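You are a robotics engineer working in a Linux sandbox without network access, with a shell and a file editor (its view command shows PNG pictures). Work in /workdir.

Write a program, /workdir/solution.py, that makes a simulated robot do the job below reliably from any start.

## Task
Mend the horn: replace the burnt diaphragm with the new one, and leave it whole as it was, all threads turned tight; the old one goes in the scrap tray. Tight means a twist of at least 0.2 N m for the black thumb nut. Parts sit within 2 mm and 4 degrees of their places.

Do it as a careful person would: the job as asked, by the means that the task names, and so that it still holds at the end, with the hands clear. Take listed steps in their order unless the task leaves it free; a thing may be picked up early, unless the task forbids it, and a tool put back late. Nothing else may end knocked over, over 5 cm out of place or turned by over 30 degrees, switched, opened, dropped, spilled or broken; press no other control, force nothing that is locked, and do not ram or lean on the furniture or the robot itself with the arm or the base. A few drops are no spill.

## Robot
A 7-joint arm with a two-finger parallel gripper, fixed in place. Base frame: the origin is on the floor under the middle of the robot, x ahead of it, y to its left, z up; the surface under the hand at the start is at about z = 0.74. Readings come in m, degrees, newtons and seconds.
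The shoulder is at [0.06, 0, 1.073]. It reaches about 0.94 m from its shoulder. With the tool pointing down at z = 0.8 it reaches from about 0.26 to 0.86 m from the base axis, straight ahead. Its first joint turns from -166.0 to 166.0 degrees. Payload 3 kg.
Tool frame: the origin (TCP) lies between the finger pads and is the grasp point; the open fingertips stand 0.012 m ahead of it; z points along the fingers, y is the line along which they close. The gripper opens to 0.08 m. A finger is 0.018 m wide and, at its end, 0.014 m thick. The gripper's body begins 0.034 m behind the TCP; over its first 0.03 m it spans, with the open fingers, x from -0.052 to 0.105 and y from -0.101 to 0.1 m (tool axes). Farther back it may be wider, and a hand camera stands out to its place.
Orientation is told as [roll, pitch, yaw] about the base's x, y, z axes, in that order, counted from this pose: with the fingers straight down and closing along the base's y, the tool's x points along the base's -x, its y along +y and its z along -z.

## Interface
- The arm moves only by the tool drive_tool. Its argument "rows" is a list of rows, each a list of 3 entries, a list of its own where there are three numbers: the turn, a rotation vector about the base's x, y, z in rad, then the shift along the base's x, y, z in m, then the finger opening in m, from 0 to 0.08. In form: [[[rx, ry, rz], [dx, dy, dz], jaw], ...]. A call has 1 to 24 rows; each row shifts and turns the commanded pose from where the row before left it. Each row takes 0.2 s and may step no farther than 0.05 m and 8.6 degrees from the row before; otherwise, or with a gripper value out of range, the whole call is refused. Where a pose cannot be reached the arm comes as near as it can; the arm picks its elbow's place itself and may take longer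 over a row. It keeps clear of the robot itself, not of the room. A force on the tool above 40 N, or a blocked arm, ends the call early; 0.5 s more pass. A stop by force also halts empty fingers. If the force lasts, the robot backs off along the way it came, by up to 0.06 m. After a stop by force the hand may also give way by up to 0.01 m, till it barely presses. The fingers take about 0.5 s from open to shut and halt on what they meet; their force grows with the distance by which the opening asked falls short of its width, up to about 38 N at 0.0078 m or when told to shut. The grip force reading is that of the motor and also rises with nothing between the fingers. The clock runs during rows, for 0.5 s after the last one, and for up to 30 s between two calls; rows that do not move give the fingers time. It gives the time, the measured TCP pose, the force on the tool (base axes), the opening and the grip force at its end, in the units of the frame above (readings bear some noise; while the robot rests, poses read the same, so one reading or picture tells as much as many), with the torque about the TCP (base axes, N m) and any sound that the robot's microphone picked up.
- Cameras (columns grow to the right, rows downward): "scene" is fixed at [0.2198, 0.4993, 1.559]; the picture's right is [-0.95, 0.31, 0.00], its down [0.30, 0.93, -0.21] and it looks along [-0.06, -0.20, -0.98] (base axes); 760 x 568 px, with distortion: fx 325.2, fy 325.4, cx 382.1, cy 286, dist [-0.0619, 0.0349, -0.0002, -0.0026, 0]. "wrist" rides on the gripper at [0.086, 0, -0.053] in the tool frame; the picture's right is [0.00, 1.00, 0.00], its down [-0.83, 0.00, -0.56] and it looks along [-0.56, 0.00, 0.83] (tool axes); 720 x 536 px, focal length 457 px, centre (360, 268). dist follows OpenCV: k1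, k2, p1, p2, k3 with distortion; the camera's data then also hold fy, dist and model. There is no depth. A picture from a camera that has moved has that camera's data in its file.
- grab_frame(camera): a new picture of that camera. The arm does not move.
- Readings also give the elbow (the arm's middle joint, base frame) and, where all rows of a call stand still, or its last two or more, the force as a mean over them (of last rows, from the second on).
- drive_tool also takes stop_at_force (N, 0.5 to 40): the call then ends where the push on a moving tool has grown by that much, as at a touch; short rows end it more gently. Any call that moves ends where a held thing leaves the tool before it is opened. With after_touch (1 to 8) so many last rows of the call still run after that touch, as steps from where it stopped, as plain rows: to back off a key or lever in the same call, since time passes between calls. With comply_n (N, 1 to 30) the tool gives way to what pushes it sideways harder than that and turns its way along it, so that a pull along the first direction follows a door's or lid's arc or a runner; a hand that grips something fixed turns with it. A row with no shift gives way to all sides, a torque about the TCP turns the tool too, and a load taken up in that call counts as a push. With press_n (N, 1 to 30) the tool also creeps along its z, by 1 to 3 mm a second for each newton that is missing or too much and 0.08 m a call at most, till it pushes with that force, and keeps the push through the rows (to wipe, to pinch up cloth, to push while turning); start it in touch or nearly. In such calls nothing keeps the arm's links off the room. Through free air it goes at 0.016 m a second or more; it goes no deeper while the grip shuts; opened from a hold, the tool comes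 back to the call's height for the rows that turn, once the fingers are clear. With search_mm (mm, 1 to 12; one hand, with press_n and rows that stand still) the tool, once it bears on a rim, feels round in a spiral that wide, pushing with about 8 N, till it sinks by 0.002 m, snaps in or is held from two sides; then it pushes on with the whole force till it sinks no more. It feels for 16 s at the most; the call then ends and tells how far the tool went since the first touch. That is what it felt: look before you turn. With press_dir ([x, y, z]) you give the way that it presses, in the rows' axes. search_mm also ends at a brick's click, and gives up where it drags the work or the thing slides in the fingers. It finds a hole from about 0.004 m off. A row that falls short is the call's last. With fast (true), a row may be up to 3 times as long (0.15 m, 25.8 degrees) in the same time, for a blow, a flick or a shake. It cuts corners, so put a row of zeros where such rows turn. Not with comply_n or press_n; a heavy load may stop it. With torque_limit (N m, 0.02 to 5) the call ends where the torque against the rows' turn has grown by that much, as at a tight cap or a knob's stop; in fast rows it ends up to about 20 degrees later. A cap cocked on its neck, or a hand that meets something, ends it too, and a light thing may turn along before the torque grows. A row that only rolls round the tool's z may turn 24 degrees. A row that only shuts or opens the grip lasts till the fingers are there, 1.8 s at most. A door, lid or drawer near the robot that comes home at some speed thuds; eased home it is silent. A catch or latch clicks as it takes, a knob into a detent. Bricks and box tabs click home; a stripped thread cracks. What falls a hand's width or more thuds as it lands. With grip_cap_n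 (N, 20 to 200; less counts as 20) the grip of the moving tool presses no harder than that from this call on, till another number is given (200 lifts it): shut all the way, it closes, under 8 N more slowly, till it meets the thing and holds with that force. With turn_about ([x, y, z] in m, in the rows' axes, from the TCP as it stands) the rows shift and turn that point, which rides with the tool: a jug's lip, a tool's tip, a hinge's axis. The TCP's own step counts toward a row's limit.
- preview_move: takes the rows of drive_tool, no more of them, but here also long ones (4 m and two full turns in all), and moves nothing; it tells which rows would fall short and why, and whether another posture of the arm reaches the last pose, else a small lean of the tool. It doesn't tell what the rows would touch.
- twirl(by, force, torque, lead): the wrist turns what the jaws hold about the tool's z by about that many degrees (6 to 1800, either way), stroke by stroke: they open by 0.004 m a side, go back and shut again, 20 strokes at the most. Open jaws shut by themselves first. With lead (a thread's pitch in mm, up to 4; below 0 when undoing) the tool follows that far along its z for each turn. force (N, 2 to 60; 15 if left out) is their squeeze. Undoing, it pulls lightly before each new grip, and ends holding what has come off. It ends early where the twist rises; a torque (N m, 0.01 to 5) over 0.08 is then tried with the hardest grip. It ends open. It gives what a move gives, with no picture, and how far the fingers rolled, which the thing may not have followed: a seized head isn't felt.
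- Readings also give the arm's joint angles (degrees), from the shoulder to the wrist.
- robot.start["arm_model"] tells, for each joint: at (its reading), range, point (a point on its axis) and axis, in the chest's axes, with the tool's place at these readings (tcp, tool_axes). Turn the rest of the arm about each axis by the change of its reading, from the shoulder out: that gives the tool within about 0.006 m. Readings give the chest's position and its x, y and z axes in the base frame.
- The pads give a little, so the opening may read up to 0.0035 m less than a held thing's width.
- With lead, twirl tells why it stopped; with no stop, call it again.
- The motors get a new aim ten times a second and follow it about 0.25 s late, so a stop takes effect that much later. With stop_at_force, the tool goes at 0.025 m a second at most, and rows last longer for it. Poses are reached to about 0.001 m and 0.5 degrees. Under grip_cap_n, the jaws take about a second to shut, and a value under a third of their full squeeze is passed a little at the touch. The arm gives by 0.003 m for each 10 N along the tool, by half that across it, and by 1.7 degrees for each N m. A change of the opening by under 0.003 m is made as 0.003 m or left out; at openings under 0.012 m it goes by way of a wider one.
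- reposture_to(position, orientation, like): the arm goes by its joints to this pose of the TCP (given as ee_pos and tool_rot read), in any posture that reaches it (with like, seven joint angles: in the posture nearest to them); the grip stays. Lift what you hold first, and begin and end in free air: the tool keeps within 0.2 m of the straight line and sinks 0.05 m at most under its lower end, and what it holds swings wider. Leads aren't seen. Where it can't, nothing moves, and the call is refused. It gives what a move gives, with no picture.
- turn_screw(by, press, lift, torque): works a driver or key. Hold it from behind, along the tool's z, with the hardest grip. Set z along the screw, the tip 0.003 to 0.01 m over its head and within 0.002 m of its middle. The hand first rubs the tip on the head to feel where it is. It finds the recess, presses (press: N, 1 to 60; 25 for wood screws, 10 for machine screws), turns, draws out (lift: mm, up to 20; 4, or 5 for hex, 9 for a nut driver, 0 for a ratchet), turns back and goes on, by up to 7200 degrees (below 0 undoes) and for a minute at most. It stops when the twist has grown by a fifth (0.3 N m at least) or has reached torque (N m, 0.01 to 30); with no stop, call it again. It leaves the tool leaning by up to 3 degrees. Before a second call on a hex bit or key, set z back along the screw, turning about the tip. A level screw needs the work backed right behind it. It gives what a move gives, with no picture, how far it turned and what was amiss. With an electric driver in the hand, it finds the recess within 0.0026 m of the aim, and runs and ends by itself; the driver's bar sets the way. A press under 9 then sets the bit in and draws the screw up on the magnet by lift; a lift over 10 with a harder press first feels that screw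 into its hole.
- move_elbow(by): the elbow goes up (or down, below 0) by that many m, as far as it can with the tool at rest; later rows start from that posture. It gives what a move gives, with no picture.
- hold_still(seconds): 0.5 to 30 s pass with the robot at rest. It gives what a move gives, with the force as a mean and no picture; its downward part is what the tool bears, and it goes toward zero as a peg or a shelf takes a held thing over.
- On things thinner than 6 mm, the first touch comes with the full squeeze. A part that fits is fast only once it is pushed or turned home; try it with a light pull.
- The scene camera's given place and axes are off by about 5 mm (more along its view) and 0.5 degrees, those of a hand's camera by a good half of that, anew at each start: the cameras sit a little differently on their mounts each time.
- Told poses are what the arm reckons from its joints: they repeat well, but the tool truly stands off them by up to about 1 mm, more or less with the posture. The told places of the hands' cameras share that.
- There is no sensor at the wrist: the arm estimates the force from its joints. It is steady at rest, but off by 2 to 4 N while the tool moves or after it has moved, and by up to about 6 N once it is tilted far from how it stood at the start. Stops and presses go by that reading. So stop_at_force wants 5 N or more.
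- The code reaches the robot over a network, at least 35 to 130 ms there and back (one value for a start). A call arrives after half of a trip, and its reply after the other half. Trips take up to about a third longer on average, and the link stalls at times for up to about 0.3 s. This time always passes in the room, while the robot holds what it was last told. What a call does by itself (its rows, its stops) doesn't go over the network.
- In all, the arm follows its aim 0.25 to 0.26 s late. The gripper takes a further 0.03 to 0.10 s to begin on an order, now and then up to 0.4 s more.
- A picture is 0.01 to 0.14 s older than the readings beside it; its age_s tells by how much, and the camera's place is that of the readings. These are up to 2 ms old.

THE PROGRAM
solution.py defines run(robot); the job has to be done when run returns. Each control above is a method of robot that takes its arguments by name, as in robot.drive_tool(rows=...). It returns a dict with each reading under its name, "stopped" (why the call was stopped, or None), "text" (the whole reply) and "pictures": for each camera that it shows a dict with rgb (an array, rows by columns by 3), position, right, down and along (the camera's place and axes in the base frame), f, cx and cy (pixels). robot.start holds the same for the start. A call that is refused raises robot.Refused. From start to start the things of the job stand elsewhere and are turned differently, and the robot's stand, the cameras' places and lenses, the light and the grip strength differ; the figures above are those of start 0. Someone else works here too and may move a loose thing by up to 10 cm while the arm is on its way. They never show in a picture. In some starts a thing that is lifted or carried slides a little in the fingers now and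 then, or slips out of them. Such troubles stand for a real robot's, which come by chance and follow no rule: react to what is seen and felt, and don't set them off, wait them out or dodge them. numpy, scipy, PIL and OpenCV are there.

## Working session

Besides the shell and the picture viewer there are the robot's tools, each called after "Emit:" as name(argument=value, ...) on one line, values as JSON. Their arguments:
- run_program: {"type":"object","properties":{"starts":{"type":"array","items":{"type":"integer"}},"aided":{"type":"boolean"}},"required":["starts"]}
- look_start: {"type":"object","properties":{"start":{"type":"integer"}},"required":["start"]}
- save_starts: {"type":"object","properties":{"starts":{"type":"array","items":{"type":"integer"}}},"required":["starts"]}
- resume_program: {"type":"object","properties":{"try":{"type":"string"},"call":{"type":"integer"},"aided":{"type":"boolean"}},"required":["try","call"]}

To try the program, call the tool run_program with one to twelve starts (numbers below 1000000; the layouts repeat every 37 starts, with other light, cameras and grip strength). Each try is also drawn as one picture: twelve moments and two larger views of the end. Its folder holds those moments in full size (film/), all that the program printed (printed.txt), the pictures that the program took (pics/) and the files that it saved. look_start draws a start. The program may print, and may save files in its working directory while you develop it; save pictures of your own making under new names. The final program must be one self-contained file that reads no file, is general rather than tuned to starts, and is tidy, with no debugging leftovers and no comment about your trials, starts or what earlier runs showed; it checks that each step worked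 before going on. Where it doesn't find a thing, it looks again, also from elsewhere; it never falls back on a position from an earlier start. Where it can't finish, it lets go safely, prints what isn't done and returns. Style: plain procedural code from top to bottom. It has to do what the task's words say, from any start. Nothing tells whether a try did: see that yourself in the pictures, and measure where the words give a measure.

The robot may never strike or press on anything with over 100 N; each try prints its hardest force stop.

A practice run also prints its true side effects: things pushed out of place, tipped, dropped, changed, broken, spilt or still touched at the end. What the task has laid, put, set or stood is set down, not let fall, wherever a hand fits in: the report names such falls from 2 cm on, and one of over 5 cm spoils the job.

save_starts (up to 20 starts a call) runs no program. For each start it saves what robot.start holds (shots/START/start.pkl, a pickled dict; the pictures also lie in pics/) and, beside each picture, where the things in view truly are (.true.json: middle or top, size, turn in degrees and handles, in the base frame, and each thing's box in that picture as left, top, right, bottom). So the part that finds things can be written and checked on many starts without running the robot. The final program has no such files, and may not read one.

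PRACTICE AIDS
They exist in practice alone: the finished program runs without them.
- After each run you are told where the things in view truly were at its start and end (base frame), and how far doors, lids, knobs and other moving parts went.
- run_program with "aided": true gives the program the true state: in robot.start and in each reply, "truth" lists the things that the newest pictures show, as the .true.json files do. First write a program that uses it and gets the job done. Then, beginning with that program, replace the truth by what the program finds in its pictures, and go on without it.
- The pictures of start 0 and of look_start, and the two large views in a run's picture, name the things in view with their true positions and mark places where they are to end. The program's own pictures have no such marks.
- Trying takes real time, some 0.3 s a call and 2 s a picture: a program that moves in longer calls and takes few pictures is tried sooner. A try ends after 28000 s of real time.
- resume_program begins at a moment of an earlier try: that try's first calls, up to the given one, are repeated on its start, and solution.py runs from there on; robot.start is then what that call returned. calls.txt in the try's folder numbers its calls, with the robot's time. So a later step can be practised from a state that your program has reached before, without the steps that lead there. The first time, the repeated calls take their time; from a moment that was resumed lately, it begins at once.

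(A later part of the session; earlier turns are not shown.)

```bash
cd /workdir; sed -n 1,290p src/5_parts.py
```

```text
# ---------------------------------------------------------------- finding loose parts

def full_shape(part):
    return part.shape + HOLES if part is S.cover else part.shape


def support_under(point):
    """The point of the horn's top, the tray's floor or the bench that lies under or over this one."""
    if apart(point, S.horn_pos) < 0.056:
        return at_height(point, S.bench + (COVER_TOP if S.cover.mounted else PLATE))
    return at_height(point, S.bench + TRAY_FLOOR * in_tray(point))


def past_others(view, part):
    """The view with the parts that are like this one masked out."""
    poses = [(seat_of(other), S.horn_rot) if other.mounted else (other.pos, other.rot) for other in S.parts
             if other is not part and other.shape == part.shape and not other.lost]
    radius, bottom, top = part.shape[0][2:5]
    points = np.vstack([rim(radius + 0.001, bottom), rim(radius + 0.001, top)])
    return hidden_by(view, [pos + points @ rot.T for pos, rot in poses])


def looks_like(part, view, found):
    """Whether the colours are the part's: a diaphragm's ring is red, a nut darker than its ground."""
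    def colours(points):
        pixels = project(view, points)
        return sample(view.log, pixels)[sample(view.clear, pixels) > 0]

    radius, bottom, top = part.shape[0][2:5]
    inside = colours(found.pos + np.vstack([rim(0.82 * radius, bottom), rim(0.82 * radius, top)]) @ found.rot.T)
    around = colours(found.pos + rim(2.2 * radius, 0))
    if min(len(inside), len(around)) < 6:
        return False
    red = np.percentile(inside[:, 0] - inside[:, 1], 60) > 0.2
    if part in S.nuts:
        return not red and np.percentile(inside[:, 1], 25) < np.percentile(around[:, 1], 75) - 0.1
    return red == (part is not S.cover)


def see_upright(part, view):
    """Update a standing part's pose if the picture shows it close to where it was."""
    shape, view = full_shape(part), past_others(view, part)
    give = [0.003, 0.003, 0.0005, 0, 0, 3 * DEG * (part is S.cover)]
    starts = [(part.pos, part.rot)] + likely_poses([view], shape, part.pos, 0.02, 0.001, 3)
    found = max((fit([view], shape, pos, rot, give, reach=6) for pos, rot in starts), key=lambda f: f.score)
    note("  see", part.name, found.score, found.count, found.pos, looks_like(part, view, found))
    if found.score < 0.45 or found.count < 50 or not looks_like(part, view, found):
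        return False
    part.pos, part.rot = found.pos, like_turn(found.rot, part.rot)
    return True


def all_turns(part, step):
    """Turns, about this far apart, in which the part may have come to lie."""
    tilts = np.arange(0, 31 * DEG if part is S.cover else 181 * DEG, step)
    return [turn(pitched(yaw, tilt)) for tilt in tilts
            for yaw in np.linspace(0, 2 * np.pi, int(2 * np.pi * np.sin(tilt) / step) + 1, endpoint=False)]


def find_lying(part, views, foot, turns, lifts=(0,)):
    """The part's best fit near foot, or lifted so far over it, in one of these turns; or None."""
    views = [past_others(view, part) for view in views]
    shifts = np.vstack([level_grid(lift * UP, 0.015, 0.0015).reshape(-1, 3) for lift in lifts])
    fits = best_fits(views, part.shape, [(resting(part, foot, rot), rot) for rot in turns], shifts,
                     [0.002, 0.002, 0.002, 5 * DEG, 5 * DEG, 0], part.waist)
    for found in fits:
        gap = found.pos[2] + extent(part, found.rot)[0] - foot[2]
        found.score -= 40 * max(-gap - 0.0015, 0) + 15 * np.clip(gap - 0.001, 0, 0.006)
    fits = [f for f in fits if f.count > 50 * len(views) and any(looks_like(part, view, f) for view in views)]
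    found = max(fits, key=lambda f: f.score, default=None)
    note("  lying", part.name, len(views), foot, found and found.score, found and found.pos, found and found.rot[:, 2])
    return found if found is not None and found.score > 0.45 else None


def see_part(part, view):
    """Update a loose part's pose from a close picture; tells whether it is still there."""
    if upright(part):
        return see_upright(part, view)
    found = find_lying(part, [view], foot_of(part), [part.rot])
    if found is not None:
        part.pos, part.rot = found.pos, found.rot
    return found is not None


def sightings(part, view, centre, span):
    """Places within span of centre where the picture shows something like the part, best first."""
    cell, view, fits = 0.002, past_others(view, part), []
    for middle, reach in ((at_height(centre, S.bench), span), (support_under(S.horn_pos), 0.05)):
        grid = level_grid(middle, reach, cell)
        colours, seen = from_above(view, grid + 0.01 * UP)
        tone = colours[..., 0] * (part not in S.nuts) - colours[..., 1]
        near, wide = (ndimage.gaussian_filter(tone * seen, k * part.radius / cell)
                      / (ndimage.gaussian_filter(1.0 * seen, k * part.radius / cell) + 1e-6) for k in (0.5, 1.2))
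        blobs = np.where(seen & (near - wide > 0.08), near - wide, 0)
        places = [grid[index] for index in peaks(blobs, 6, 8)]
        places += [pos for pos, _ in likely_poses([view], part.shape, middle, reach, cell, 4)]
        feet = [support_under(place) for place in places]
        fits += [find_lying(part, [view], foot, all_turns(part, 30 * DEG))
                 for foot in feet if abs(foot[2] - middle[2]) < 0.01]
    return [support_under(found.pos + part.waist * found.rot[:, 2])
            for found in sorted(filter(None, fits), key=lambda f: -f.score)]


def inspect(part, foot):
    """Look at a place from three sides; if the part lies there, note how."""
    views = [look_at(foot + 0.01 * UP, 0.3, bearing(foot) + side * DEG) for side in (-70, 10, 90)]
    lifts = np.arange(0, 0.013 if foot[2] < S.bench + 0.05 else 0.034, 0.003)
    found = find_lying(part, views, foot, all_turns(part, 15 * DEG), lifts)
    if found is None:
        return False
    part.pos, part.lost = found.pos, False
    if found.rot[2, 2] < np.cos(5 * DEG):
        part.rot = found.rot
    else:
        part.rot = turn(azimuth(part.rot[:, 0]) * UP)
        if abs(found.pos[2] - foot[2]) < 0.003:
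            part.pos[2] = foot[2]
    return True


def search_views(part):
    """Pictures with the middle and span of what they show: round where the part was, then all over the bench."""
    if part.pos is not None:
        place = at_height(part.pos, S.bench)
        for side in (0, 80):
            yield look_at(place, 0.4, bearing(place) + side * DEG, 10 * DEG), place, 0.25
    for out in (0.52, 0.38):
        for side in (0, 22, -22, 44, -44):
            angle = bearing(S.horn_pos) + side * DEG
            yield overview(angle, out), SHOULDER + (out + 0.15) * heading(angle), 0.35


def search_part(part, views=None):
    """Find a part that is lost, and how it lies."""
    checked = []
    for view, centre, span in views or search_views(part):
        places = [p for p in sightings(part, view, centre, span) if all(apart(p, c) > 0.012 for c in checked)]
        for place in places[:2]:
            if inspect(part, place):
                return
            checked.append(place)
    raise Trouble(f"the {part.name} was not found")


def see_held(view):
    """Update the pose of the part in the hand."""
    part = S.held
    pos, rot = S.pos + S.axes @ S.held_pos, S.axes @ S.held_rot
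    give = [0.0015, 0.0015, 0.0015, 1.5 * DEG, 1.5 * DEG, 2 * DEG * (part is S.cover)]
    found = fit([view], full_shape(part), pos, rot, give, pivot=part.waist)
    note("  held", part.name, found.score, found.count, (S.axes.T @ (found.pos - S.pos)) * 1e3, S.axes.T @ found.rot[:, 2] / DEG, azimuth((rot.T @ found.rot)[:, 0]) / DEG)
    if found.score > 0.4:
        S.held_pos, S.held_rot = S.axes.T @ (found.pos - S.pos), S.axes.T @ found.rot


# ---------------------------------------------------------------- picking and placing

def hold(part, pos, rot):
    """Note that the shut fingers hold the part, which has this pose."""
    S.held, S.held_pos, S.held_rot = part, S.axes.T @ (pos - S.pos), S.axes.T @ rot
    S.held_pos[1] -= (S.held_pos + part.waist * S.held_rot[:, 2])[1]


def let_go():
    """Open a little, note where the part stays, and rise."""
    part, S.held = S.held, None
    part.pos, part.rot = S.pos + S.axes @ S.held_pos, S.axes @ S.held_rot
    if part.rot[2, 2] > np.cos(10 * DEG):
        part.rot = turn(azimuth(part.rot[:, 0]) * UP)
    else:
        part.lost = True
    set_jaw(part.width + 0.01)
    move(S.pos + 0.05 * UP)


def close_on(part, pos, yaw, lean, over):
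    """Come down with open fingers from this far over a part, and shut them."""
    line_up(pos + over * UP, yaw, lean)
    lower_to(pos)
    line_up(pos, yaw, lean)
    drive([row(jaw=part.width + 0.003), row(jaw=0.0), row(jaw=0.0)])
    if abs(S.width - part.width + 0.001) > 0.003:
        set_jaw(part.opening)
        raise Trouble(f"the fingers missed the {part.name}")


def grip_point(part, yaw, pitch):
    """Where the TCP goes to take a part by its waist; a pitched hand takes it a little short."""
    foot = foot_of(part)
    height = max(foot[2] + part.grip - FINGERTIP + finger_depth(pitch), part.pos[2] + part.waist * part.rot[2, 2])
    return at_height(foot, height) + 0.1 * part.width * np.clip(pitch / (10 * DEG), -1, 1) * heading(yaw)


def ways_to_grip(part):
    """Options for the hand; the nearer it lies along the part's axis, the cheaper."""
    foot, axis = foot_of(part), part.rot[:, 2]
    sides = SIDES
    if abs(axis[2]) < np.cos(8 * DEG):
        side = wrap(azimuth(axis) - bearing(foot) - 45 * DEG, 180 * DEG) + 45 * DEG
        sides = [s for s in side + np.array([0, -180, 180]) * DEG if -95 * DEG < s < 185 * DEG]
    for side in sides:
        yaw = bearing(foot) + side
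        for pitch in PITCHES:
            off = abs(wrap(pitch - np.arctan2(axis @ heading(yaw), axis[2])))
            cost = 1.15 * off + 0.3 * (off > 1.5 * DEG) + 0.03 * abs(side - 10 * DEG)
            yield cost, foot, grip_point(part, yaw, pitch), yaw, pitch


def ways_to_draw(part):
    """Options for the shut fingers to press on the near side of a part's top."""
    foot = foot_of(part)
    for inside in (0.007, 0.004, 0.002):
        touch = at_height(foot, part.pos[2] + part.shape[0][4]) - (part.radius - inside) * heading(bearing(foot))
        for yaw in bearing(foot) + np.arange(-90, 201, 10) * DEG:
            for pitch in PITCHES[np.abs(PITCHES) > 10 * DEG]:
                corner = tool_axes(yaw, pitched(yaw, pitch)) @ [-0.009 * np.sign(pitch), 0, FINGERTIP]
                yield abs(pitch) - 100 * inside, foot, touch - corner, yaw, pitch


def draw_out(part):
    """With the fingertips, draw a part that cannot be gripped to where it can."""
    start, choices = part.pos, []
    for side in np.array([0, 40, -40, 80, -80]) * DEG:
        shift = -0.055 * heading(bearing(start) + side)
        part.pos = start + shift
        grip = plan_hand(part, part.opening, ways_to_grip(part))
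        if grip is not None and apart(part.pos, S.horn_pos) > 0.09 + part.radius:
            choices.append((grip.cost + abs(side), shift))
    part.pos = start
    for _, shift in sorted(choices, key=lambda choice: choice[0]):
        way = plan_hand(part, 0.0, ways_to_draw(part), shift)
        if way is not None:
            break
    else:
        part.lost = True
        raise Trouble(f"the hand cannot get at the {part.name}")
    note(" draw", part.name, part.pos, shift, (way.yaw - bearing(part.pos)) / DEG, way.pitch / DEG, way.cost)
    S.failed.append(way)
    lean = pitched(way.yaw, way.pitch)
    travel(way.pos + 0.04 * UP, way.yaw, lean, 0.06)
    part.lost = not see_part(part, wrist_view())
    if not part.lost and apart(part.pos, start) < 0.006:
        pos = way.pos + part.pos - start
        set_jaw(0.0)
        line_up(pos + 0.012 * UP, way.yaw, lean)
        if not feel_to(pos - 0.004 * UP, 5) or S.pos[2] > pos[2] + 0.004:
            raise Trouble(f"the fingertips did not come down on the {part.name}")
        note("  touch", (S.pos - pos) * 1e3)
        drive([row(shift=shift / 11)] * 11, stop_at_force=15)
        part.pos, part.lost = part.pos + at_height(S.pos - pos, 0), True
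        move(S.pos + 0.03 * UP)
    S.failed.pop()


def pick_up(part):
    """Look at a part from close by, grip it and lift it free."""
    for _ in range(6):
        if part.lost:
            search_part(part)
        if part.mounted:
            part.pos, part.rot = seat_of(part), S.horn_rot
        way = plan_hand(part, part.opening, ways_to_grip(part))
        if way is None:
            draw_out(part)
            continue
        note(" pick", part.name, part.pos, part.rot[:, 2], (way.yaw - bearing(part.pos)) / DEG, way.pitch / DEG, way.cost)
        S.failed.append(way)
        lean = pitched(way.yaw, way.pitch)
        travel(way.pos + 0.05 * UP, way.yaw, lean, part.opening)
        raise_elbow()
        view = wrist_view()
        S.failed.pop()
        if part.mounted:
            see_horn(view)
            part.pos, part.rot = seat_of(part), S.horn_rot
        part.lost = not (see_part(part, view) or part.mounted)
        if not part.lost and apart(foot_of(part), way.floor) < 0.008:
            break
    else:
        raise Trouble(f"the {part.name} does not stay where it was seen")
    S.failed.append(way)
    pos = grip_point(part, way.yaw, way.pitch)
    close_on(part, pos, way.yaw, lean, part.pos[2] + extent(part, part.rot)[1] + 0.019 - pos[2])
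    S.failed.pop()
    hold(part, part.pos, part.rot)
    if feel_to(pos + (0.036 if part.mounted else 0.012) * UP, 15):
        move(pos)
        let_go()
        raise Trouble(f"the {part.name} does not come free")
    part.mounted = False
```

```bash
cd /workdir; sed -n 290,560p src/5_parts.py; cat src/6_main.py
```

```text
    part.mounted = False


def held_pitch():
    """The hand's pitch at which the part in it is upright."""
    return np.arctan2(S.held_rot[0, 2], -S.held_rot[2, 2])


def pose_to_put(point, yaw, tilt=0.0):
    """The tool's position and lean, at this yaw, with which the part in it rests on point, tilted so."""
    lean = swing(tool_axes(yaw, NO_LEAN) @ S.held_rot[:, 2], turn(pitched(yaw, tilt)) @ UP)
    axes = tool_axes(yaw, lean)
    return resting(S.held, point, axes @ S.held_rot) - axes @ S.held_pos, lean


def ways_down(spots):
    """Options for the hand to set its part down; the more upright the part, the cheaper."""
    best = held_pitch()
    pitches = [best] if abs(best) < 20 * DEG else [p for p in [best, *PITCHES[::2]] if p * best > 0]
    for cost, point in spots:
        for yaw in bearing(point) + SIDES:
            for pitch in pitches:
                axes = tool_axes(yaw, pitched(yaw, pitch))
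                pos = resting(S.held, point, axes @ S.held_rot) - axes @ S.held_pos
                pos[2] = max(pos[2], point[2] + finger_depth(pitch))
                yield (cost + 3 * abs(pitch - best) + 0.03 * abs(yaw - bearing(point)) + 0.03 * abs(yaw - S.yaw),
                       point, pos, yaw, pitch)


def carry_over(point, yaw, tilt=0.0):
    """Bring the part in the hand over a place and see how it sits in the fingers."""
    pos, lean = pose_to_put(point, yaw, tilt)
    travel(pos + 0.05 * UP, yaw, lean)
    raise_elbow()
    view = wrist_view()
    see_held(view)
    return view


def set_down(spots):
    """Set the part in the hand down at one of these places, as upright as the hand can."""
    part = S.held
    way = plan_hand(part, part.width + 0.01, ways_down(spots))
    if way is None:
        raise Trouble(f"the hand has no room to set the {part.name} down")
    tilt = way.pitch - held_pitch()
    note(" set down", part.name, way.floor, (way.yaw - bearing(way.floor)) / DEG, way.pitch / DEG, tilt / DEG, way.cost)
    S.failed.append(way)
    carry_over(way.floor, way.yaw, tilt)
    pos, lean = pose_to_put(way.floor, way.yaw, tilt)
    line_up(pos + 0.03 * UP, way.yaw, lean)
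    touched = feel_to(pos - 0.008 * UP)
    note("  touch", touched, (S.pos - pos) * 1e3)
    if not touched or S.pos[2] > max(pos[2], way.pos[2]) + 0.007:
        S.bare &= apart(S.grid, way.floor) > part.radius
        raise Trouble(f"the {part.name} did not come to rest on its place")
    S.failed.pop()
    let_go()
    part.pos, part.spot = resting(part, way.floor, part.rot), way.floor
    part.lost = part.lost or not see_part(part, wrist_view())


def park(part):
    """Stand a part upright on a free place of the bench; one that has tumbled takes more than one grip."""
    for _ in range(6):
        if S.held is not part:
            pick_up(part)
        set_down(free_spots(part))
        if part.lost:
            search_part(part)
        if upright(part):
            return
    raise Trouble(f"the {part.name} does not stay upright")


def scrap(part):
    """Lay a part in the scrap tray, unless it is there, and see that it lies inside."""
    if part.lost:
        search_part(part)
    if part.mounted or S.held is part or not in_tray(foot_of(part), 0.01):
        if S.held is not part:
            pick_up(part)
        if abs(held_pitch()) > 25 * DEG:
            park(part)
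            pick_up(part)
        find_tray()
        set_down([(0.0, S.tray_pos + TRAY_FLOOR * UP)])
    view = find_tray()
    part.lost = not any(in_tray(place, 0.01) for place in sightings(part, view, S.tray_pos, 0.09))
    if part.lost:
        raise Trouble(f"the {part.name} is not in the tray")


def take_upright(part):
    """Have a part in the hand with its axis along the tool's, by a second grip if need be."""
    for _ in range(4):
        if S.held is not part:
            pick_up(part)
        if -S.held_rot[2, 2] > np.cos(3 * DEG):
            return
        park(part)
    raise Trouble(f"the {part.name} cannot be gripped from straight above")


def slide_home(pos, slack):
    """Lower the part in the hand to pos, feeling for the way in if it bears on a rim."""
    feel_to(pos - 0.003 * UP)
    note("  first touch", (S.pos - pos) * 1e3)
    if S.pos[2] > pos[2] + slack:
        drive([row()] * 24, press_n=8, search_mm=4)
        note("searched", (S.pos - pos) * 1e3)
    if S.pos[2] > pos[2] + slack:
        raise Trouble(f"the {S.held.name} does not go on")


def mount(part):
    """Put the new diaphragm on its boss, or the cover over the studs."""
    take_upright(part)

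    def yaw_to_fit():
        seat, horn_yaw = seat_of(part), azimuth(S.horn_rot[:, 0])
        if part is not S.cover:
            return bearing(seat) + wrap(horn_yaw - bearing(seat), 60 * DEG)
        side = wrap(horn_yaw - azimuth((DOWN @ S.held_rot)[:, 0]) - bearing(seat) - 45 * DEG)
        return bearing(seat) + 45 * DEG + (side if abs(side) < 130 * DEG else wrap(side, 120 * DEG))

    see_horn(carry_over(seat_of(part) + 0.012 * UP, yaw_to_fit()))
    yaw = S.yaw + wrap(yaw_to_fit() - S.yaw, 60 * DEG)
    pos, lean = pose_to_put(seat_of(part), yaw)
    line_up(pos + (STUD_TOP - PLATE + 0.003 if part is S.cover else 0.011) * UP, yaw, lean)
    slide_home(pos, 0.002)
    let_go()
    view = wrist_view()
    found = fit([view], part.shape, seat_of(part), np.eye(3), [0.002, 0.002, 0.002, 2 * DEG, 2 * DEG, 0])
    note("mounted", part.name, found.score, (found.pos - seat_of(part)) * 1e3, found.rot[:, 2] / DEG)
    if found.score < 0.4 or np.linalg.norm(found.pos - seat_of(part)) > 0.002 or found.rot[2, 2] < np.cos(2.5 * DEG):
        part.lost = True
        raise Trouble(f"the {part.name} does not sit on its place")
    part.mounted, part.spot = True, None


# ---------------------------------------------------------------- threads

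def wind(way, lean, angle=180, jaw=0.0, step=22.5):
    """Rows that roll the tool about its own axis; way 1 undoes and -1 does up."""
    return [row(-tool_axes(0, lean)[:, 2] * way * step * DEG, jaw=jaw)] * round(angle / step)


def stroke(way, lean, rise, new_grip=True):
    """Turn the nut half a turn, after taking a new grip that much higher."""
    rows = [row(shift=rise * UP)]
    if new_grip:
        rows += [row(jaw=0.036)] + wind(-way, lean, jaw=0.036) + [row(jaw=0.029), row(jaw=0.0)]
    stopped = drive(rows + wind(way, lean) + [row(jaw=0.0)])
    if stopped or not 0.021 < S.width < 0.028:
        raise Trouble(f"the nut could not be turned: {stopped}")


def comes_along(pull):
    """Pull on the nut lightly; it follows if it is not on its thread."""
    before = S.pos[2]
    drive([row(shift=pull * UP), row()])
    note("  pull", (S.pos[2] - before) * 1e3)
    return S.pos[2] - before > pull / 2


def grip_on_stud(nut, side):
    """Grip a nut that is on its stud; returns the tool's lean."""
    pos = seat_of(nut) + nut.grip * UP
    yaw, lean = bearing(pos) + side * DEG, lean_to_reach(pos)
    travel(pos + 0.05 * UP, yaw, lean, nut.opening)
    raise_elbow()
    see_horn(wrist_view())
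    close_on(nut, seat_of(nut) + nut.grip * UP, yaw, lean, 0.017)
    return lean


def take_off(nut):
    """Undo a nut and park it."""
    if nut.mounted:
        lean = grip_on_stud(nut, -45)
        rise = 0.0
        for nut.strokes in range(1, 25):
            stroke(1, lean, rise, nut.strokes > 1)
            if comes_along(0.003):
                break
            rise = THREAD_PITCH / 2 * (nut.strokes < 14) - 0.003
        else:
            raise Trouble("a nut does not come off its thread")
        note("off after", nut.strokes)
        nut.mounted = False
        hold(nut, S.pos + nut.grip * S.axes[:, 2], S.axes @ DOWN)
        if feel_to(S.pos + 0.012 * UP, 15):
            raise Trouble("a nut catches on its stud")
    park(nut)


def start_thread(nut):
    """Set a nut on its stud and turn it until the thread holds it; returns the tool's lean."""
    take_upright(nut)
    top = seat_of(nut) + (STUD_TOP - COVER_TOP) * UP
    yaw, lean = bearing(top) + 135 * DEG, lean_to_reach(top + nut.grip * UP)
    travel(top + (nut.grip + 0.04) * UP, yaw, lean)
    raise_elbow()
    view = wrist_view()
    see_held(view)
    see_horn(view)
    pos = seat_of(nut) + (STUD_TOP - COVER_TOP) * UP - tool_axes(yaw, lean) @ S.held_pos
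    line_up(pos + 0.004 * UP, yaw, lean)
    slide_home(pos - 0.003 * UP, 0.0015)
    rise = -0.0012
    for count in range(5):
        stroke(-1, lean, rise, count > 0)
        if not comes_along(0.003):
            S.held, nut.mounted, nut.spot = None, True, None
            return lean
        rise = -0.003
    raise Trouble("a nut does not take its thread")


def put_on(nut):
    """Screw a nut down and turn it tight."""
    if nut.mounted:
        lean = grip_on_stud(nut, 135)
    else:
        lean = start_thread(nut)
        rise = 0.0012 - 0.003
        for _ in range(nut.strokes - 3):
            stroke(-1, lean, rise - THREAD_PITCH / 2)
            rise = 0.0
        drive([row(jaw=0.036)] + wind(1, lean, jaw=0.036))
    for _ in range(4):
        reading = take_reading(S.robot.twirl(by=720, lead=THREAD_PITCH * 1000, force=20, torque=0.3))
        note("twirl", reading.get("fingers rolled"), reading)
        S.jaw = S.width
        if "torque asked" in (reading["stopped"] or ""):
            break
    else:
        move(S.pos + 0.05 * UP, jaw=nut.opening)
        take_off(nut)
        nut.lost = True
        raise Trouble("a nut did not get tight")
    move(S.pos + 0.05 * UP, jaw=nut.opening)
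    lean = grip_on_stud(nut, 45)
    for _ in range(6):
        drive(wind(-1, lean, 6, step=2) + [row()] * 2)
        note("  tighten", S.reading["ft_torque"][2])
    set_jaw(nut.opening)
    move(S.pos + 0.05 * UP)
    found = fit([wrist_view()], NUT, seat_of(nut), np.eye(3), [0.0003, 0.0003, 0.003, 0, 0, 0])
    note("nut down", found.score, (found.pos - seat_of(nut)) * 1e3)
    if found.pos[2] > seat_of(nut)[2] + 0.002:
        raise Trouble("a nut is not all the way down")


# ---------------------------------------------------------------- the job

def survey():
    """Find the horn, the bare bench, the tray and the new diaphragm."""
    set_jaw(0.0)
    find_horn()
    close_views = calibrate()
    wide_views = [overview(bearing(S.horn_pos) + side * DEG) for side in (-22, 2, 26)]
    if not any(see_tray(view) for view in wide_views[::-1]):
        find_tray()
    map_bench(wide_views + close_views)
    search_part(S.new, chain([(view, S.horn_pos, 0.45) for view in wide_views], search_views(S.new)))
    S.cover.spot = free_spots(S.cover)[0][1]
    note("survey", S.tray_pos, S.new.pos, S.cover.spot)


def back_off():
    """After a step went wrong: free the fingers of anything fixed, and rise."""
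    if S.held is None and S.jaw == 0.0 and S.width > 0.005:
        set_jaw(min(S.width + 0.01, 0.08))
    drive(path_to(at_height(S.pos, max(S.pos[2], S.bench + TRAVEL)), S.yaw, S.lean, 0.03) + [row()])
    raise_elbow()
    if abs(S.reading["joint angles"][2]) > 45:
        drive([row(shift=0.04 * UP)] * 4)
        yaw = bearing(S.pos) / DEG
        pos = at_height(SHOULDER + 0.55 * heading(yaw * DEG), S.bench + 0.4)
        take_reading(S.robot.reposture_to(position=list(pos), orientation=[0, 0, yaw], like=[yaw, 0, 0, 110, 0, 70, 0]))


def attempt(step, *arguments):
    """Do a step, beginning it anew when something goes wrong; every third time with a new grip."""
    for failures in range(9):
        try:
            if failures:
                back_off()
            if failures % 3 == 2 and S.held is not None:
                part = S.held
                park(part)
                part.lost = True
            return step(*arguments)
        except (Trouble, S.robot.Refused) as trouble:
            print(f"Setback: {trouble}.")
            note(" TROUBLE", trouble)
    raise Trouble("a step keeps failing")


def withdraw():
    """Set down whatever is in the hand and take the hand away."""
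    back_off()
    if S.held is not None:
        park(S.held)
    move(at_height(S.pos, max(S.pos[2], S.bench + 0.3)))


def run(robot):
    vars(S).update(robot=robot, held=None, camera=np.zeros(6), bench=0.74, jaw=0.08, tray_pos=None, failed=[])
    S.nuts = [new_part("thumb nut", NUT + COLLAR, 0.026, 0.0106, 0.015, 0.04, (x, y, COVER_TOP)) for x, y in STUDS]
    S.cover = new_part("cover", COVER, 0.017, 0.033, 0.037, 0.04, (0, 0, PLATE))
    S.old = new_part("burnt diaphragm", RING + DOME, 0.058, 0.006, 0.014, 0.076, (0, 0, PLATE))
    S.new = new_part("new diaphragm", RING + DOME, 0.058, 0.006, 0.014, 0.076, (0, 0, PLATE))
    S.new.mounted, S.new.lost = False, True
    S.parts = S.nuts + [S.cover, S.old, S.new]
    take_reading(robot.start)
    hook(robot)

    steps = [("look the bench over", survey)]
    steps += [(f"undo nut {i + 1}", take_off, nut) for i, nut in enumerate(S.nuts)]
    steps += [("lift the cover off", park, S.cover), ("scrap the burnt diaphragm", scrap, S.old),
              ("seat the new diaphragm", mount, S.new), ("put the cover back", mount, S.cover)]
    steps += [(f"tighten nut {i + 1}", put_on, nut) for i, nut in enumerate(S.nuts)]
    steps += [("see that the burnt diaphragm is still in the tray", scrap, S.old)]
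    try:
        while steps:
            note("==", steps[0][0], S.reading["time"])
            attempt(*steps[0][1:])
            steps.pop(0)
        print("The horn is mended.")
    except (Trouble, robot.Refused):
        print("Not done: " + "; ".join(step[0] for step in steps) + ".")
    try:
        attempt(withdraw)
    except (Trouble, robot.Refused):
        print("The hand could not be taken clear.")
```

```bash
cd /workdir; cat dev/moves.py dev/key.py dev/x4.py src/exp.sh src/build.sh; ls runs/023_start8 | head -30
```

```text
import sys,re,glob,pickle,numpy as np
# list jumps of things that were not held
for d in sorted(glob.glob('/workdir/runs/%s_start*'%sys.argv[1])):
    L=open(d+'/log.txt').read().split('\n'); P=pickle.load(open(d+'/pics.pkl','rb')); last={}; step=''; t=''
    for l in L:
        if l.startswith('=='): step=l
        m=re.search(r' t(\d+\.\d) p',l)
        if m: t=m.group(1)
        m=re.match(r' +PIC (\d+)',l)
        if m:
            p=P[int(m.group(1))-1]
            for T in p['truth']:
                n=T['name']; c=np.array(T['centre'])
                if n in('diaphragm','horn driver','scrap tray'):
                    if n in last and np.linalg.norm((c-last[n])[:2])>0.012 and c[2]<0.81 and last[n][2]<0.81 and not (p['held'] and 'dia' in p['held'][0]):
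                        print(d.split('/')[-1],step,t,n,last[n],c,'r %.3f -> %.3f'%(np.hypot(last[n][0]-.06,last[n][1]),np.hypot(c[0]-.06,c[1])))
                    last[n]=c
import sys,re
d=sys.argv[1]; a=int(sys.argv[2]) if len(sys.argv)>2 else 0; b=int(sys.argv[3]) if len(sys.argv)>3 else 10**6
for i,l in enumerate(open(f'/workdir/runs/{d}/log.txt'),1):
    if not a<=i<=b: continue
    if l.startswith('   ') and not ('left the' in l or 'limit' in l or 'heard' in l): continue
    if l.startswith(('  pull','  tighten','  horn',' state','  tray','twirl','  calib')): continue
    if l.startswith('  lying') and ' 1 [' in l and 'v' not in sys.argv[4:]: continue
    if l.startswith('   '): l=re.sub(r' [rFTJ]\[.*?\]','',l)
    print(i,l.rstrip().replace(', ',',').replace('thumb ','').replace(' diaphragm','')[:150])
def experiment():
    rng=np.random.default_rng(int(abs(S.pos.sum()*1e4+S.robot.start['pictures']['wrist']['rgb'].sum()))); D.left=5; D.last=None
    def fault(kw):
        rows=kw['rows']
        if S.held is None or len(kw)>1 or len(rows)<4 or D.left<=0 or abs(held_pitch())>40*DEG: return kw
        if any(r[2]>0 for r in rows) or sum(np.linalg.norm(r[1]) for r in rows)<0.04: return kw
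        if rng.random()>(0.16 if S.held in S.nuts else 0.25): return kw
        k=rng.integers(1,len(rows)-1); D.left-=1
        rows=[list(r) for r in rows[:min(k+2,22)]]
        for r in rows[k:]: r[2]=S.held.width+0.012
        note(' FAULT',S.held.name,k,len(kw['rows']))
        return dict(rows=rows+[row(jaw=S.held.width+0.012),row(jaw=0.0)])
    D.fault=fault
    return False
cd /workdir/src; python3 - "$1" <<'P'
import sys
s=''.join(open(f).read() for f in '1_head.py dbg.py 2_motion.py 3_vision.py 4_scene.py 5_parts.py 6_main.py'.split())
s=s.replace('    hook(robot)\n','    hook(robot)\n    if experiment(): return\n')
open('../solution.py','w').write(s+'\n\n'+open('/workdir/dev/'+sys.argv[1]).read())
P
python3 -m py_compile ../solution.py
cd /workdir/src; cat 1_head.py dbg.py 2_motion.py 3_vision.py 4_scene.py 5_parts.py 6_main.py > ../solution.py; python3 -m py_compile ../solution.py
calls.txt
film
film.png
log.txt
pics
pics.pkl
printed.txt
solution.py
state_0.pkl
state_124.pkl
state_179.pkl
state_202.pkl
state_230.pkl
state_269.pkl
state_295.pkl
state_30.pkl
state_364.pkl
state_421.pkl
state_475.pkl
state_75.pkl
```

```bash
cd /workdir; sh src/exp.sh x4.py
```

```text
(no output)
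```

Emit:
run_program(starts=[101,102,103,104], aided=true)

```text
start 101: the program ran to its end; ended at 4749 s after 2352 calls; force stops 0; side effects: none; picture: runs/024_start101/film.png
truly, at the start (base frame, m): horn driver middle [0.493, 0.516, 0.801], turned -20.0 degrees; diaphragm middle [0.509, 0.344, 0.749], turned 101.0 degrees; driver cover middle [0.493, 0.515, 0.854], turned -20.0 degrees; black thumb nut middle [0.508, 0.559, 0.862], turned -20.0 degrees; black thumb nut middle [0.447, 0.507, 0.862], turned -20.0 degrees; black thumb nut middle [0.522, 0.48, 0.862], turned -20.0 degrees; scrap tray top [0.18, 0.55, 0.744], turned 0.0 degrees
truly, at the end (base frame, m): horn driver middle [0.493, 0.517, 0.801], turned -20.0 degrees; driver cover middle [0.493, 0.517, 0.854], turned -20.0 degrees; black thumb nut middle [0.508, 0.56, 0.862], turned -7.0 degrees; black thumb nut middle [0.624, 0.38, 0.748], turned 106.0 degrees; burnt diaphragm middle [0.18, 0.553, 0.753], turned -22.0 degrees; scrap tray top [0.18, 0.55, 0.744], turned 0.0 degrees; scrap tray middle [0.18, 0.55, 0.752], turned 0.0 degrees
Setback: the thumb nut slipped out of the fingers.
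Setback: the thumb nut slipped out of the fingers.
Setback: the thumb nut does not stay where it was seen.
Setback: the thumb nut does not stay where it was seen.
Setback: the thumb nut does not stay where it was seen.
Setback: the arm fell short: None.
Setback: the arm fell short: stopped in row 12: the arm was blocked (arm near the robot's body); the commanded pose is now the measured one.
Setback: the thumb nut does not stay where it was seen.
Setback: the thumb nut was not found.
Setback: the arm fell short: None.
Not done: tighten nut 2; tighten nut 3; see that the burnt diaphragm is still in the tray.

start 102: the program ran to its end; ended at 1280 s after 635 calls; force stops 0; side effects: none; picture: runs/024_start102/film.png
truly, at the start (base frame, m): horn driver middle [0.557, 0.574, 0.801], turned -1.0 degrees; diaphragm middle [0.799, 0.455, 0.749], turned 36.0 degrees; driver cover middle [0.557, 0.574, 0.854], turned -1.0 degrees; black thumb nut middle [0.558, 0.62, 0.862], turned -1.0 degrees; black thumb nut middle [0.516, 0.552, 0.862], turned -1.0 degrees; black thumb nut middle [0.596, 0.55, 0.862], turned -1.0 degrees; scrap tray top [0.33, 0.6, 0.744], turned 0.0 degrees
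truly, at the end (base frame, m): horn driver middle [0.557, 0.575, 0.801], turned -2.0 degrees; driver cover middle [0.557, 0.576, 0.854], turned -2.0 degrees; black thumb nut middle [0.558, 0.621, 0.862], turned -110.0 degrees; black thumb nut middle [0.516, 0.553, 0.862], turned 156.0 degrees; black thumb nut middle [0.596, 0.551, 0.862], turned -96.0 degrees; burnt diaphragm middle [0.33, 0.601, 0.753], turned -32.0 degrees; scrap tray top [0.33, 0.601, 0.744], turned 0.0 degrees; scrap tray middle [0.33, 0.601, 0.752], turned 0.0 degrees; blue plug middle [0.074, 0.588, 0.747], turned 0.0 degrees; blue lead middle [0.05, 0.464, 0.743]; test speaker middle [0.05, 0.735, 0.786], turned 0.0 degrees
Setback: the thumb nut slipped out of the fingers.
Setback: the thumb nut slipped out of the fingers.
Setback: the new diaphragm slipped out of the fingers.
Setback: the new diaphragm slipped out of the fingers.
Setback: the cover slipped out of the fingers.
The horn is mended.

start 103: the program ran to its end; ended at 1386 s after 640 calls; force stops 0; side effects: none; picture: runs/024_start103/film.png
truly, at the start (base frame, m): horn driver middle [0.542, 0.562, 0.801], turned -32.0 degrees; diaphragm middle [0.724, 0.517, 0.749], turned 66.0 degrees; driver cover middle [0.542, 0.561, 0.854], turned -32.0 degrees; black thumb nut middle [0.567, 0.6, 0.862], turned -32.0 degrees; black thumb nut middle [0.496, 0.563, 0.862], turned -32.0 degrees; black thumb nut middle [0.564, 0.521, 0.862], turned -32.0 degrees; scrap tray top [0.33, 0.65, 0.744], turned 0.0 degrees
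truly, at the end (base frame, m): horn driver middle [0.544, 0.562, 0.801], turned -32.0 degrees; driver cover middle [0.544, 0.563, 0.854], turned -32.0 degrees; black thumb nut middle [0.568, 0.601, 0.862], turned 110.0 degrees; black thumb nut middle [0.498, 0.564, 0.862], turned -179.0 degrees; burnt diaphragm middle [0.329, 0.652, 0.753], turned 25.0 degrees; scrap tray top [0.33, 0.653, 0.744], turned -2.0 degrees; scrap tray middle [0.33, 0.653, 0.752], turned -2.0 degrees; blue plug middle [0.074, 0.638, 0.747], turned 0.0 degrees; blue lead middle [0.05, 0.514, 0.743]; blue plug middle [0.026, 0.638, 0.747], turned 0.0 degrees; test speaker middle [0.05, 0.785, 0.786], turned 0.0 degrees; horn driver leaflet middle [0.512, 0.867, 0.873], turned 4.0 degrees
Setback: the thumb nut slipped out of the fingers.
Setback: the thumb nut slipped out of the fingers.
Setback: the thumb nut slipped out of the fingers.
The horn is mended.

start 104: the program ran to its end; ended at 2000 s after 1027 calls; force stops 0; side effects: none; picture: runs/024_start104/film.png
truly, at the start (base frame, m): horn driver middle [0.507, 0.569, 0.801], turned -2.0 degrees; diaphragm middle [0.415, 0.391, 0.749], turned -33.0 degrees; driver cover middle [0.507, 0.569, 0.854], turned -2.0 degrees; black thumb nut middle [0.509, 0.615, 0.862], turned -2.0 degrees; black thumb nut middle [0.466, 0.547, 0.862], turned -2.0 degrees; black thumb nut middle [0.546, 0.544, 0.862], turned -2.0 degrees; scrap tray top [0.23, 0.6, 0.744], turned 0.0 degrees
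truly, at the end (base frame, m): horn driver middle [0.507, 0.569, 0.801], turned -2.0 degrees; driver cover middle [0.507, 0.569, 0.854], turned -3.0 degrees; black thumb nut middle [0.508, 0.615, 0.862], turned -68.0 degrees; black thumb nut middle [0.466, 0.548, 0.862], turned -141.0 degrees; burnt diaphragm middle [0.229, 0.602, 0.753], turned -30.0 degrees; scrap tray top [0.23, 0.601, 0.744], turned 0.0 degrees; scrap tray middle [0.23, 0.601, 0.752], turned 0.0 degrees; blue plug middle [-0.026, 0.588, 0.747], turned 0.0 degrees; blue lead middle [-0.05, 0.464, 0.743]; blue plug middle [-0.074, 0.588, 0.747], turned 0.0 degrees; test speaker middle [-0.05, 0.735, 0.786], turned 0.0 degrees; horn driver leaflet middle [0.385, 0.839, 0.873], turned 3.0 degrees
Setback: the thumb nut slipped out of the fingers.
Setback: the thumb nut slipped out of the fingers.
Setback: the thumb nut slipped out of the fingers.
Setback: the fingers missed the thumb nut.
Setback: the thumb nut does not stay where it was seen.
Setback: the thumb nut slipped out of the fingers.
Setback: the thumb nut slipped out of the fingers.
The horn is mended.
```

```bash
cd /workdir; python3 dev/key.py 024_start101 | head -150
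```

```text
1 == look the bench over 0
28 calibrated 0.7635 [0.4924,0.5166,0.7405] [1.5858,2.555,-2.1611,-2.6935,-1.714,0.4248]
60   lying new 3 [0.5097,0.3456,0.7405] 0.9199 [0.5092,0.3454,0.7408] [0.0182,0.0037,0.9998]
61 survey [0.1804,0.5516,0.7405] [0.5092,0.3454,0.7405] [0.3164,0.4366,0.7405]
62 == undo nut 1 50.5
120 off after 12
122  set down nut [0.3164,0.5886,0.7405] 40 -2.033e-17 0 -4.76
129   held nut 0.6813 72 [0.1131,-0.1567,14.2107] [-1.5892,0.955,-57.2658] -0.01325
136   touch True [0.0786,0.001,0.191]
141   see nut 0.6119 99 [0.3167,0.5889,0.7405] True
142 == undo nut 2 173.3
200 off after 14
202  set down nut [0.4084,0.3446,0.7405] 0 -1.844e-17 0 -4.746
210   held nut 0.6676 72 [0.0943,0.2243,16.0691] [-0.0032,-0.0406,-57.2958] 1.136e-06
213   touch True [-0.0809,0.2397,-0.0693]
218   see nut 0.7676 99 [0.4081,0.3444,0.7405] True
219 == undo nut 3 298.7
271 off after 13
273  set down nut [0.6244,0.3806,0.7405] 10 9.194e-17 0 -4.748
275  FAULT nut 2 12
277  TROUBLE the nut slipped out of the fingers
310   lying nut 3 [0.6901,0.2899,0.7405] 0.7859 [0.69,0.29,0.7409] [-0.0159,-0.0063,0.9999]
311  pick nut [0.69,0.29,0.7405] [0.0,0.0,1.0] 10 0 0
317   see nut 0.7176 99 [0.6896,0.2897,0.7406] True
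325  set down nut [0.6244,0.3806,0.7405] -30 0 0 -4.793
332   held nut 0.63 72 [-0.5122,0.2041,16.3582] [-0.5353,0.0087,-57.2933] 0.0002268
339   touch True [0.3841,1.2065,-0.2527]
344   see nut 0.8143 100 [0.6241,0.3816,0.7405] True
345 == lift the cover off 454.7
347  pick cover [0.4918,0.5171,0.8325] [0.0,0.0,1.0] 20 0 0.5856
354   see cover 0.7373 402 [0.4921,0.5173,0.833] True
364  set down cover [0.3164,0.4366,0.7405] 0 0.1 0 -4.438
371   held cover 0.8494 307 [0.4357,-0.1386,37.0156] [0.1527,0.3862,-57.2943] -0.4027
374   touch True [-0.131,0.0494,0.2856]
379   see cover 0.7285 389 [0.3165,0.4368,0.7409] True
380 == scrap the burnt 485.5
382  pick burnt [0.4921,0.5173,0.8325] [0.0,0.0,1.0] 20 10 1.284
389   see burnt 0.9401 209 [0.4921,0.5179,0.8321] True
400  set down burnt [0.1801,0.5533,0.7445] -10 10.2 0 1.63
407   held burnt 0.9023 179 [3.7942,0.1507,15.2792] [9.8451,-0.3454,-56.4425] 0.000414
410   touch True [-0.434,0.0233,0.1994]
415   see burnt 0.9405 209 [0.18,0.5538,0.7444] True
432 == seat the new 521.5
434  pick new [0.5092,0.3454,0.7405] [0.0,0.0,1.0] 20 0 0.005236
440   see new 0.8686 212 [0.5093,0.3454,0.7403] True
456   held new 0.8007 166 [-0.1638,-0.0429,13.9609] [0.8396,0.1015,-57.2895] -0.001339
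460   first touch [0.0283,0.1467,-0.1619]
465 mounted new 0.9252 [0.0032,0.4208,-0.8825] [-0.2158,-0.4698,57.2934]
466 == put the cover back 553.7
468  pick cover [0.3165,0.4368,0.7409] [0.0,0.0,1.0] 10 0 0
475   see cover 0.7779 404 [0.3163,0.4368,0.7407] True
486   held cover 0.8161 303 [-0.0289,0.1402,37.0023] [0.2456,0.0025,-57.2953] 0.0813
491   first touch [0.1442,0.619,0.2979]
496 mounted cover 0.758 [0.4437,1.0217,0.1041] [0.023,-0.0997,57.2957]
497 == tighten nut 1 580
499  pick nut [0.3167,0.5889,0.7405] [0.0,0.0,1.0] 10 0 0.006476
506   see nut 0.7054 99 [0.3164,0.589,0.7406] True
519   held nut 0.6798 70 [0.0311,0.0452,15.6784] [-0.1825,0.1432,-57.2953] 0.0003517
527   first touch [-0.6307,-0.0218,0.2216]
568 nut down 0.7236 [0.1869,-0.1293,-0.8681]
569 == tighten nut 2 716.9
571  pick nut [0.4081,0.3444,0.7405] [0.0,0.0,1.0] 10 0 0
578   see nut 0.837 99 [0.408,0.3447,0.7406] True
586  FAULT nut 7 9
587    drive 9 {} t739.4 p[0.4477,0.5101,0.9244] w0.0000 g36  ['heard: thud']
588  TROUBLE the nut slipped out of the fingers
589    drive 2 {} t740.4 p[0.4478,0.5099,0.9258] w0.0000 g36  ['heard: thud']
616   lying nut 3 [0.4532,0.7601,0.7405] 0.2566 [0.4629,0.7648,0.7629] [0.4466,-0.8279,0.3393]
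627   lying nut 3 [0.4285,0.4981,0.7405] 0.3534 [0.4071,0.4851,0.7499] [0.8826,0.3098,0.3537]
659   lying nut 3 [0.3346,0.2661,0.7405] 0.4399 [0.3218,0.2529,0.7484] [0.0014,0.8789,0.4769]
671   lying nut 3 [0.4476,0.7448,0.7405] 0.2507 [0.4574,0.7215,0.7615] [0.5258,0.6747,0.518]
702   lying nut 3 [0.7003,0.2598,0.7405] 0.4525 [0.6961,0.2455,0.7479] [0.8389,-0.0073,0.5442]
703  pick nut [0.6961,0.2455,0.7479] [0.8389,-0.0073,0.5442] -21.61 28 0.8991
736   lying nut 3 [0.7072,0.2572,0.7405] 0.4767 [0.7136,0.2431,0.7593] [-0.8801,-0.0171,-0.4746]
737  pick nut [0.7136,0.2431,0.7593] [-0.8801,-0.0171,-0.4746] -19.29 -34 2.008
772   lying nut 3 [0.4785,0.43,0.7405] 0.3187 [0.4885,0.4099,0.749] [0.0475,0.8689,0.4927]
783   lying nut 3 [0.7076,0.2551,0.7405] 0.4313 [0.7122,0.2421,0.7619] [-0.8792,-0.0088,-0.4763]
809   lying nut 3 [0.6892,0.2637,0.7405] 0.3696 [0.679,0.2553,0.7494] [0.0068,0.8693,0.4943]
820   lying nut 3 [0.5723,0.4903,0.7405] 0.3065 [0.5717,0.4698,0.7495] [-0.738,0.4355,0.5155]
850   lying nut 3 [0.7137,0.4942,0.7405] 0.3664 [0.7205,0.5049,0.7579] [-0.9243,0.0013,-0.3816]
861   lying nut 3 [0.3257,0.8156,0.7405] 0.2631 [0.3388,0.8183,0.7714] [-0.243,-0.9233,-0.2974]
892   lying nut 3 [-0.0985,0.6847,0.7405] 0.2648 [-0.1062,0.6775,0.7584] [-0.4282,-0.8087,-0.4033]
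904   lying nut 3 [-0.0903,0.8001,0.7405] 0.2821 [-0.109,0.7967,0.7603] [0.2966,-0.7935,-0.5314]
936   lying nut 3 [0.7051,0.2383,0.7405] 0.4543 [0.6964,0.2342,0.7473] [0.8488,-0.0009,0.5287]
937  pick nut [0.6964,0.2342,0.7473] [0.8488,-0.0009,0.5287] -20.27 28 0.9194
970   lying nut 3 [0.707,0.255,0.7405] 0.4572 [0.6964,0.2403,0.7478] [0.8488,-0.001,0.5287]
971  pick nut [0.6964,0.2403,0.7478] [0.8488,-0.001,0.5287] -20.75 28 0.9197
1004   lying nut 3 [0.7074,0.2474,0.7405] 0.49 [0.7134,0.2375,0.7593] [-0.882,-0.0053,-0.4713]
1005  pick nut [0.7134,0.2375,0.7593] [-0.882,-0.0053,-0.4713] -19.63 -32 2.044
1039   lying nut 3 [0.4824,0.429,0.7405] 0.3466 [0.4919,0.41,0.7491] [0.038,0.8716,0.4887]
1050   lying nut 3 [0.7079,0.2594,0.7405] 0.4848 [0.713,0.2448,0.7602] [-0.88,-0.0128,-0.4748]
1051  pick nut [0.713,0.2448,0.7602] [-0.88,-0.0128,-0.4748] -19.72 -34 2.009
1060  TROUBLE the nut does not stay where it was seen
1087   lying nut 3 [0.7085,0.2594,0.7405] 0.44 [0.6964,0.247,0.7486] [0.8543,0.0012,0.5198]
1098   lying nut 3 [0.7,0.2857,0.7405] 0.3663 [0.7079,0.2813,0.7591] [-0.8258,0.0653,-0.5602]
1124   lying nut 3 [0.5732,0.4919,0.7405] 0.2916 [0.5686,0.4708,0.7482] [-0.7335,0.4356,0.5217]
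1135   lying nut 3 [0.4867,0.0451,0.7405] 0.1802 [0.4682,0.0692,0.7646] [0.4658,-0.8848,-0.0124]
1163   lying nut 3 [0.4631,0.4579,0.7405] 0.3225 [0.4535,0.4577,0.7533] [-0.5751,-0.818,0.0064]
1174   lying nut 3 [0.7073,0.48,0.7405] 0.3326 [0.7092,0.4942,0.76] [-0.8552,0.0956,-0.5094]
1206   lying nut 3 [-0.0964,0.686,0.7405] 0.2571 [-0.0918,0.6842,0.756] [-0.7992,0.5634,-0.2094]
1218   lying nut 3 [-0.0905,0.7995,0.7405] 0.2842 [-0.0818,0.8032,0.76] [0.0383,-0.8551,-0.5171]
1249   lying nut 3 [0.7049,0.241,0.7405] 0.4593 [0.6945,0.2339,0.7506] [0.8505,0.0015,0.526]
1250  pick nut [0.6945,0.2339,0.7506] [0.8505,0.0015,0.526] -20.13 30 0.883
1283   lying nut 3 [0.707,0.2558,0.7405] 0.5 [0.7142,0.2423,0.7578] [-0.8817,-0.0042,-0.4719]
1284  pick nut [0.7142,0.2423,0.7578] [-0.8817,-0.0042,-0.4719] -20.05 -34 2.005
1319   lying nut 3 [0.7082,0.2545,0.7405] 0.4565 [0.6958,0.2415,0.7487] [0.8574,0.0017,0.5147]
1320  pick nut [0.6958,0.2415,0.7487] [0.8574,0.0017,0.5147] -20.68 28 0.9386
1353   lying nut 3 [0.7069,0.2464,0.7405] 0.4919 [0.7137,0.2368,0.7589] [-0.8806,-0.0142,-0.4736]
1354  pick nut [0.7137,0.2368,0.7589] [-0.8806,-0.0142,-0.4736] -18.99 -32 2.047
1387   lying nut 3 [0.4865,0.4284,0.7405] 0.3279 [0.4899,0.4102,0.7489] [0.0507,0.8707,0.4893]
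1398   lying nut 3 [0.7078,0.2528,0.7405] 0.4827 [0.7137,0.2398,0.759] [-0.8795,-0.0179,-0.4755]
1399  pick nut [0.7137,0.2398,0.759] [-0.8795,-0.0179,-0.4755] -18.98 -34 2.009
1433   lying nut 3 [0.4771,0.4299,0.7405] 0.3198 [0.491,0.4102,0.7492] [0.0393,0.8731,0.4859]
1445   lying nut 3 [0.7083,0.2592,0.7405] 0.499 [0.7129,0.2458,0.7609] [-0.8793,-0.0138,-0.4761]
1446  pick nut [0.7129,0.2458,0.7609] [-0.8793,-0.0138,-0.4761] -19.73 -34 2.01
1456  TROUBLE the nut does not stay where it was seen
1482   lying nut 3 [0.6914,0.2777,0.7405] 0.3463 [0.6815,0.256,0.7517] [-0.0002,0.8774,0.4797]
1494   lying nut 3 [0.7114,0.4959,0.7405] 0.3295 [0.7092,0.5072,0.7601] [-0.8634,-0.134,-0.4864]
1520   lying nut 3 [0.6907,0.2631,0.7405] 0.4413 [0.6938,0.2464,0.75] [0.8277,-0.0062,0.5612]
1531   lying nut 3 [0.572,0.4871,0.7405] 0.3078 [0.57,0.4673,0.7489] [-0.7063,0.477,0.5231]
1561   lying nut 3 [0.7002,0.2553,0.7405] 0.4624 [0.6954,0.2395,0.7487] [0.8404,0.0007,0.542]
1562  pick nut [0.6954,0.2395,0.7487] [0.8404,0.0007,0.542] -20.61 28 0.9016
1595   lying nut 3 [0.7067,0.2462,0.7405] 0.4575 [0.7044,0.2346,0.7528] [0.9189,0.0098,0.3945]
1596  pick nut [0.7044,0.2346,0.7528] [0.9189,0.0098,0.3945] -19.39 26 1.134
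1629   lying nut 3 [0.4783,0.4296,0.7405] 0.3392 [0.4922,0.4103,0.7491] [0.0302,0.8764,0.4806]
1641   lying nut 3 [0.7081,0.2547,0.7405] 0.4555 [0.7083,0.2375,0.7597] [-0.8537,0.0666,-0.5165]
1642  pick nut [0.7083,0.2375,0.7597] [-0.8537,0.0666,-0.5165] 155.4 36 2.084
1675   lying nut 3 [0.7081,0.2558,0.7405] 0.4841 [0.7133,0.2432,0.76] [-0.8796,-0.0096,-0.4756]
1676  pick nut [0.7133,0.2432,0.76] [-0.8796,-0.0096,-0.4756] -19.79 -34 2.01
1709   lying nut 3 [0.479,0.4295,0.7405] 0.3289 [0.494,0.4098,0.7501] [0.0085,0.8747,0.4846]
1720   lying nut 3 [0.6977,0.255,0.7405] 0.4472 [0.7117,0.2411,0.7608] [-0.8663,-0.0121,-0.4993]
1746   lying nut 3 [0.4942,0.0499,0.7405] 0.2201 [0.4788,0.0396,0.7515] [0.0355,0.9687,0.2457]
1757   lying nut 3 [0.7251,0.3901,0.7405] 0.3845 [0.703,0.3811,0.7562] [0.92,-0.0012,0.392]
1787   lying nut 3 [0.3258,0.8144,0.7405] 0.2517 [0.3161,0.836,0.7574] [-0.3963,-0.868,-0.2992]
1798   lying nut 3 [0.3765,0.8043,0.7405] 0.299 [0.3755,0.792,0.7473] [-0.1306,0.8541,0.5034]
1830   lying nut 3 [-0.0984,0.6846,0.7405] 0.3098 [-0.086,0.6746,0.7492] [0.1139,0.8717,0.4766]
1842   lying nut 3 [-0.0934,0.8008,0.7405] 0.2758 [-0.0814,0.8025,0.7596] [0.0451,-0.8582,-0.5113]
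1874   lying nut 3 [0.7056,0.2386,0.7405] 0.4346 [0.6953,0.2322,0.7498] [0.8513,0.0027,0.5247]
1885   lying nut 3 [0.7167,0.2995,0.7405] 0.3545 [0.7098,0.2818,0.7587] [-0.8744,0.0977,-0.4753]
1911   lying nut 3 [-0.2678,0.7426,0.7405] 0.3548 [-0.2755,0.7306,0.76] [0.8047,0.0016,-0.5937]
1923   lying nut 3 [-0.268,0.7683,0.7405] 0.2007 [-0.2651,0.7658,0.7671] [0.0052,1.0,0.0027]
1950   lying nut 3 [0.5475,0.263,0.7405] 0.3946 [0.5505,0.261,0.7508] [-0.0205,0.9335,0.358]
1961   lying nut 3 [0.4623,0.2627,0.7405] 0.4108 [0.4594,0.2522,0.7483] [0.012,0.8605,0.5094]
1990   lying nut 3 [0.7137,0.7437,0.7405] 0.3322 [0.7162,0.7469,0.7611] [-0.8437,-0.012,-0.5366]
2001   lying nut 3 [0.3196,0.741,0.7405] 0.4127 [0.3249,0.7193,0.754] [0.224,0.9668,0.1231]
2030   lying nut 3 [0.388,0.8106,0.7405] 0.3393 [0.3628,0.8215,0.7552] [0.9203,0.308,-0.2413]
2042   lying nut 3 [0.3631,0.8165,0.7405] 0.3088 [0.3554,0.828,0.7524] [-0.8603,-0.4599,0.2199]
2073   lying nut 3 [0.693,0.2185,0.7405] 0.4722 [0.7045,0.2287,0.7625] [-0.8522,0.0764,-0.5176]
2074  pick nut [0.7045,0.2287,0.7625] [-0.8522,0.0764,-0.5176] -24.66 -32 2.108
2107   lying nut 3 [0.7074,0.2582,0.7405] 0.4084 [0.697,0.244,0.7465] [0.8569,-0.0003,0.5155]Traceback (most recent call last):
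  File "/workdir/dev/key.py", line 9, in <module>
    print(i,l.rstrip().replace(', ',',').replace('thumb ','').replace(' diaphragm','')[:150])
    ~~~~~^^^^^^^^^^^^^^^^^^^^^^^^^^^^^^^^^^^^^^^^^^^^^^^^^^^^^^^^^^^^^^^^^^^^^^^^^^^^^^^^^^^^
BrokenPipeError: [Errno 32] Broken pipe
```

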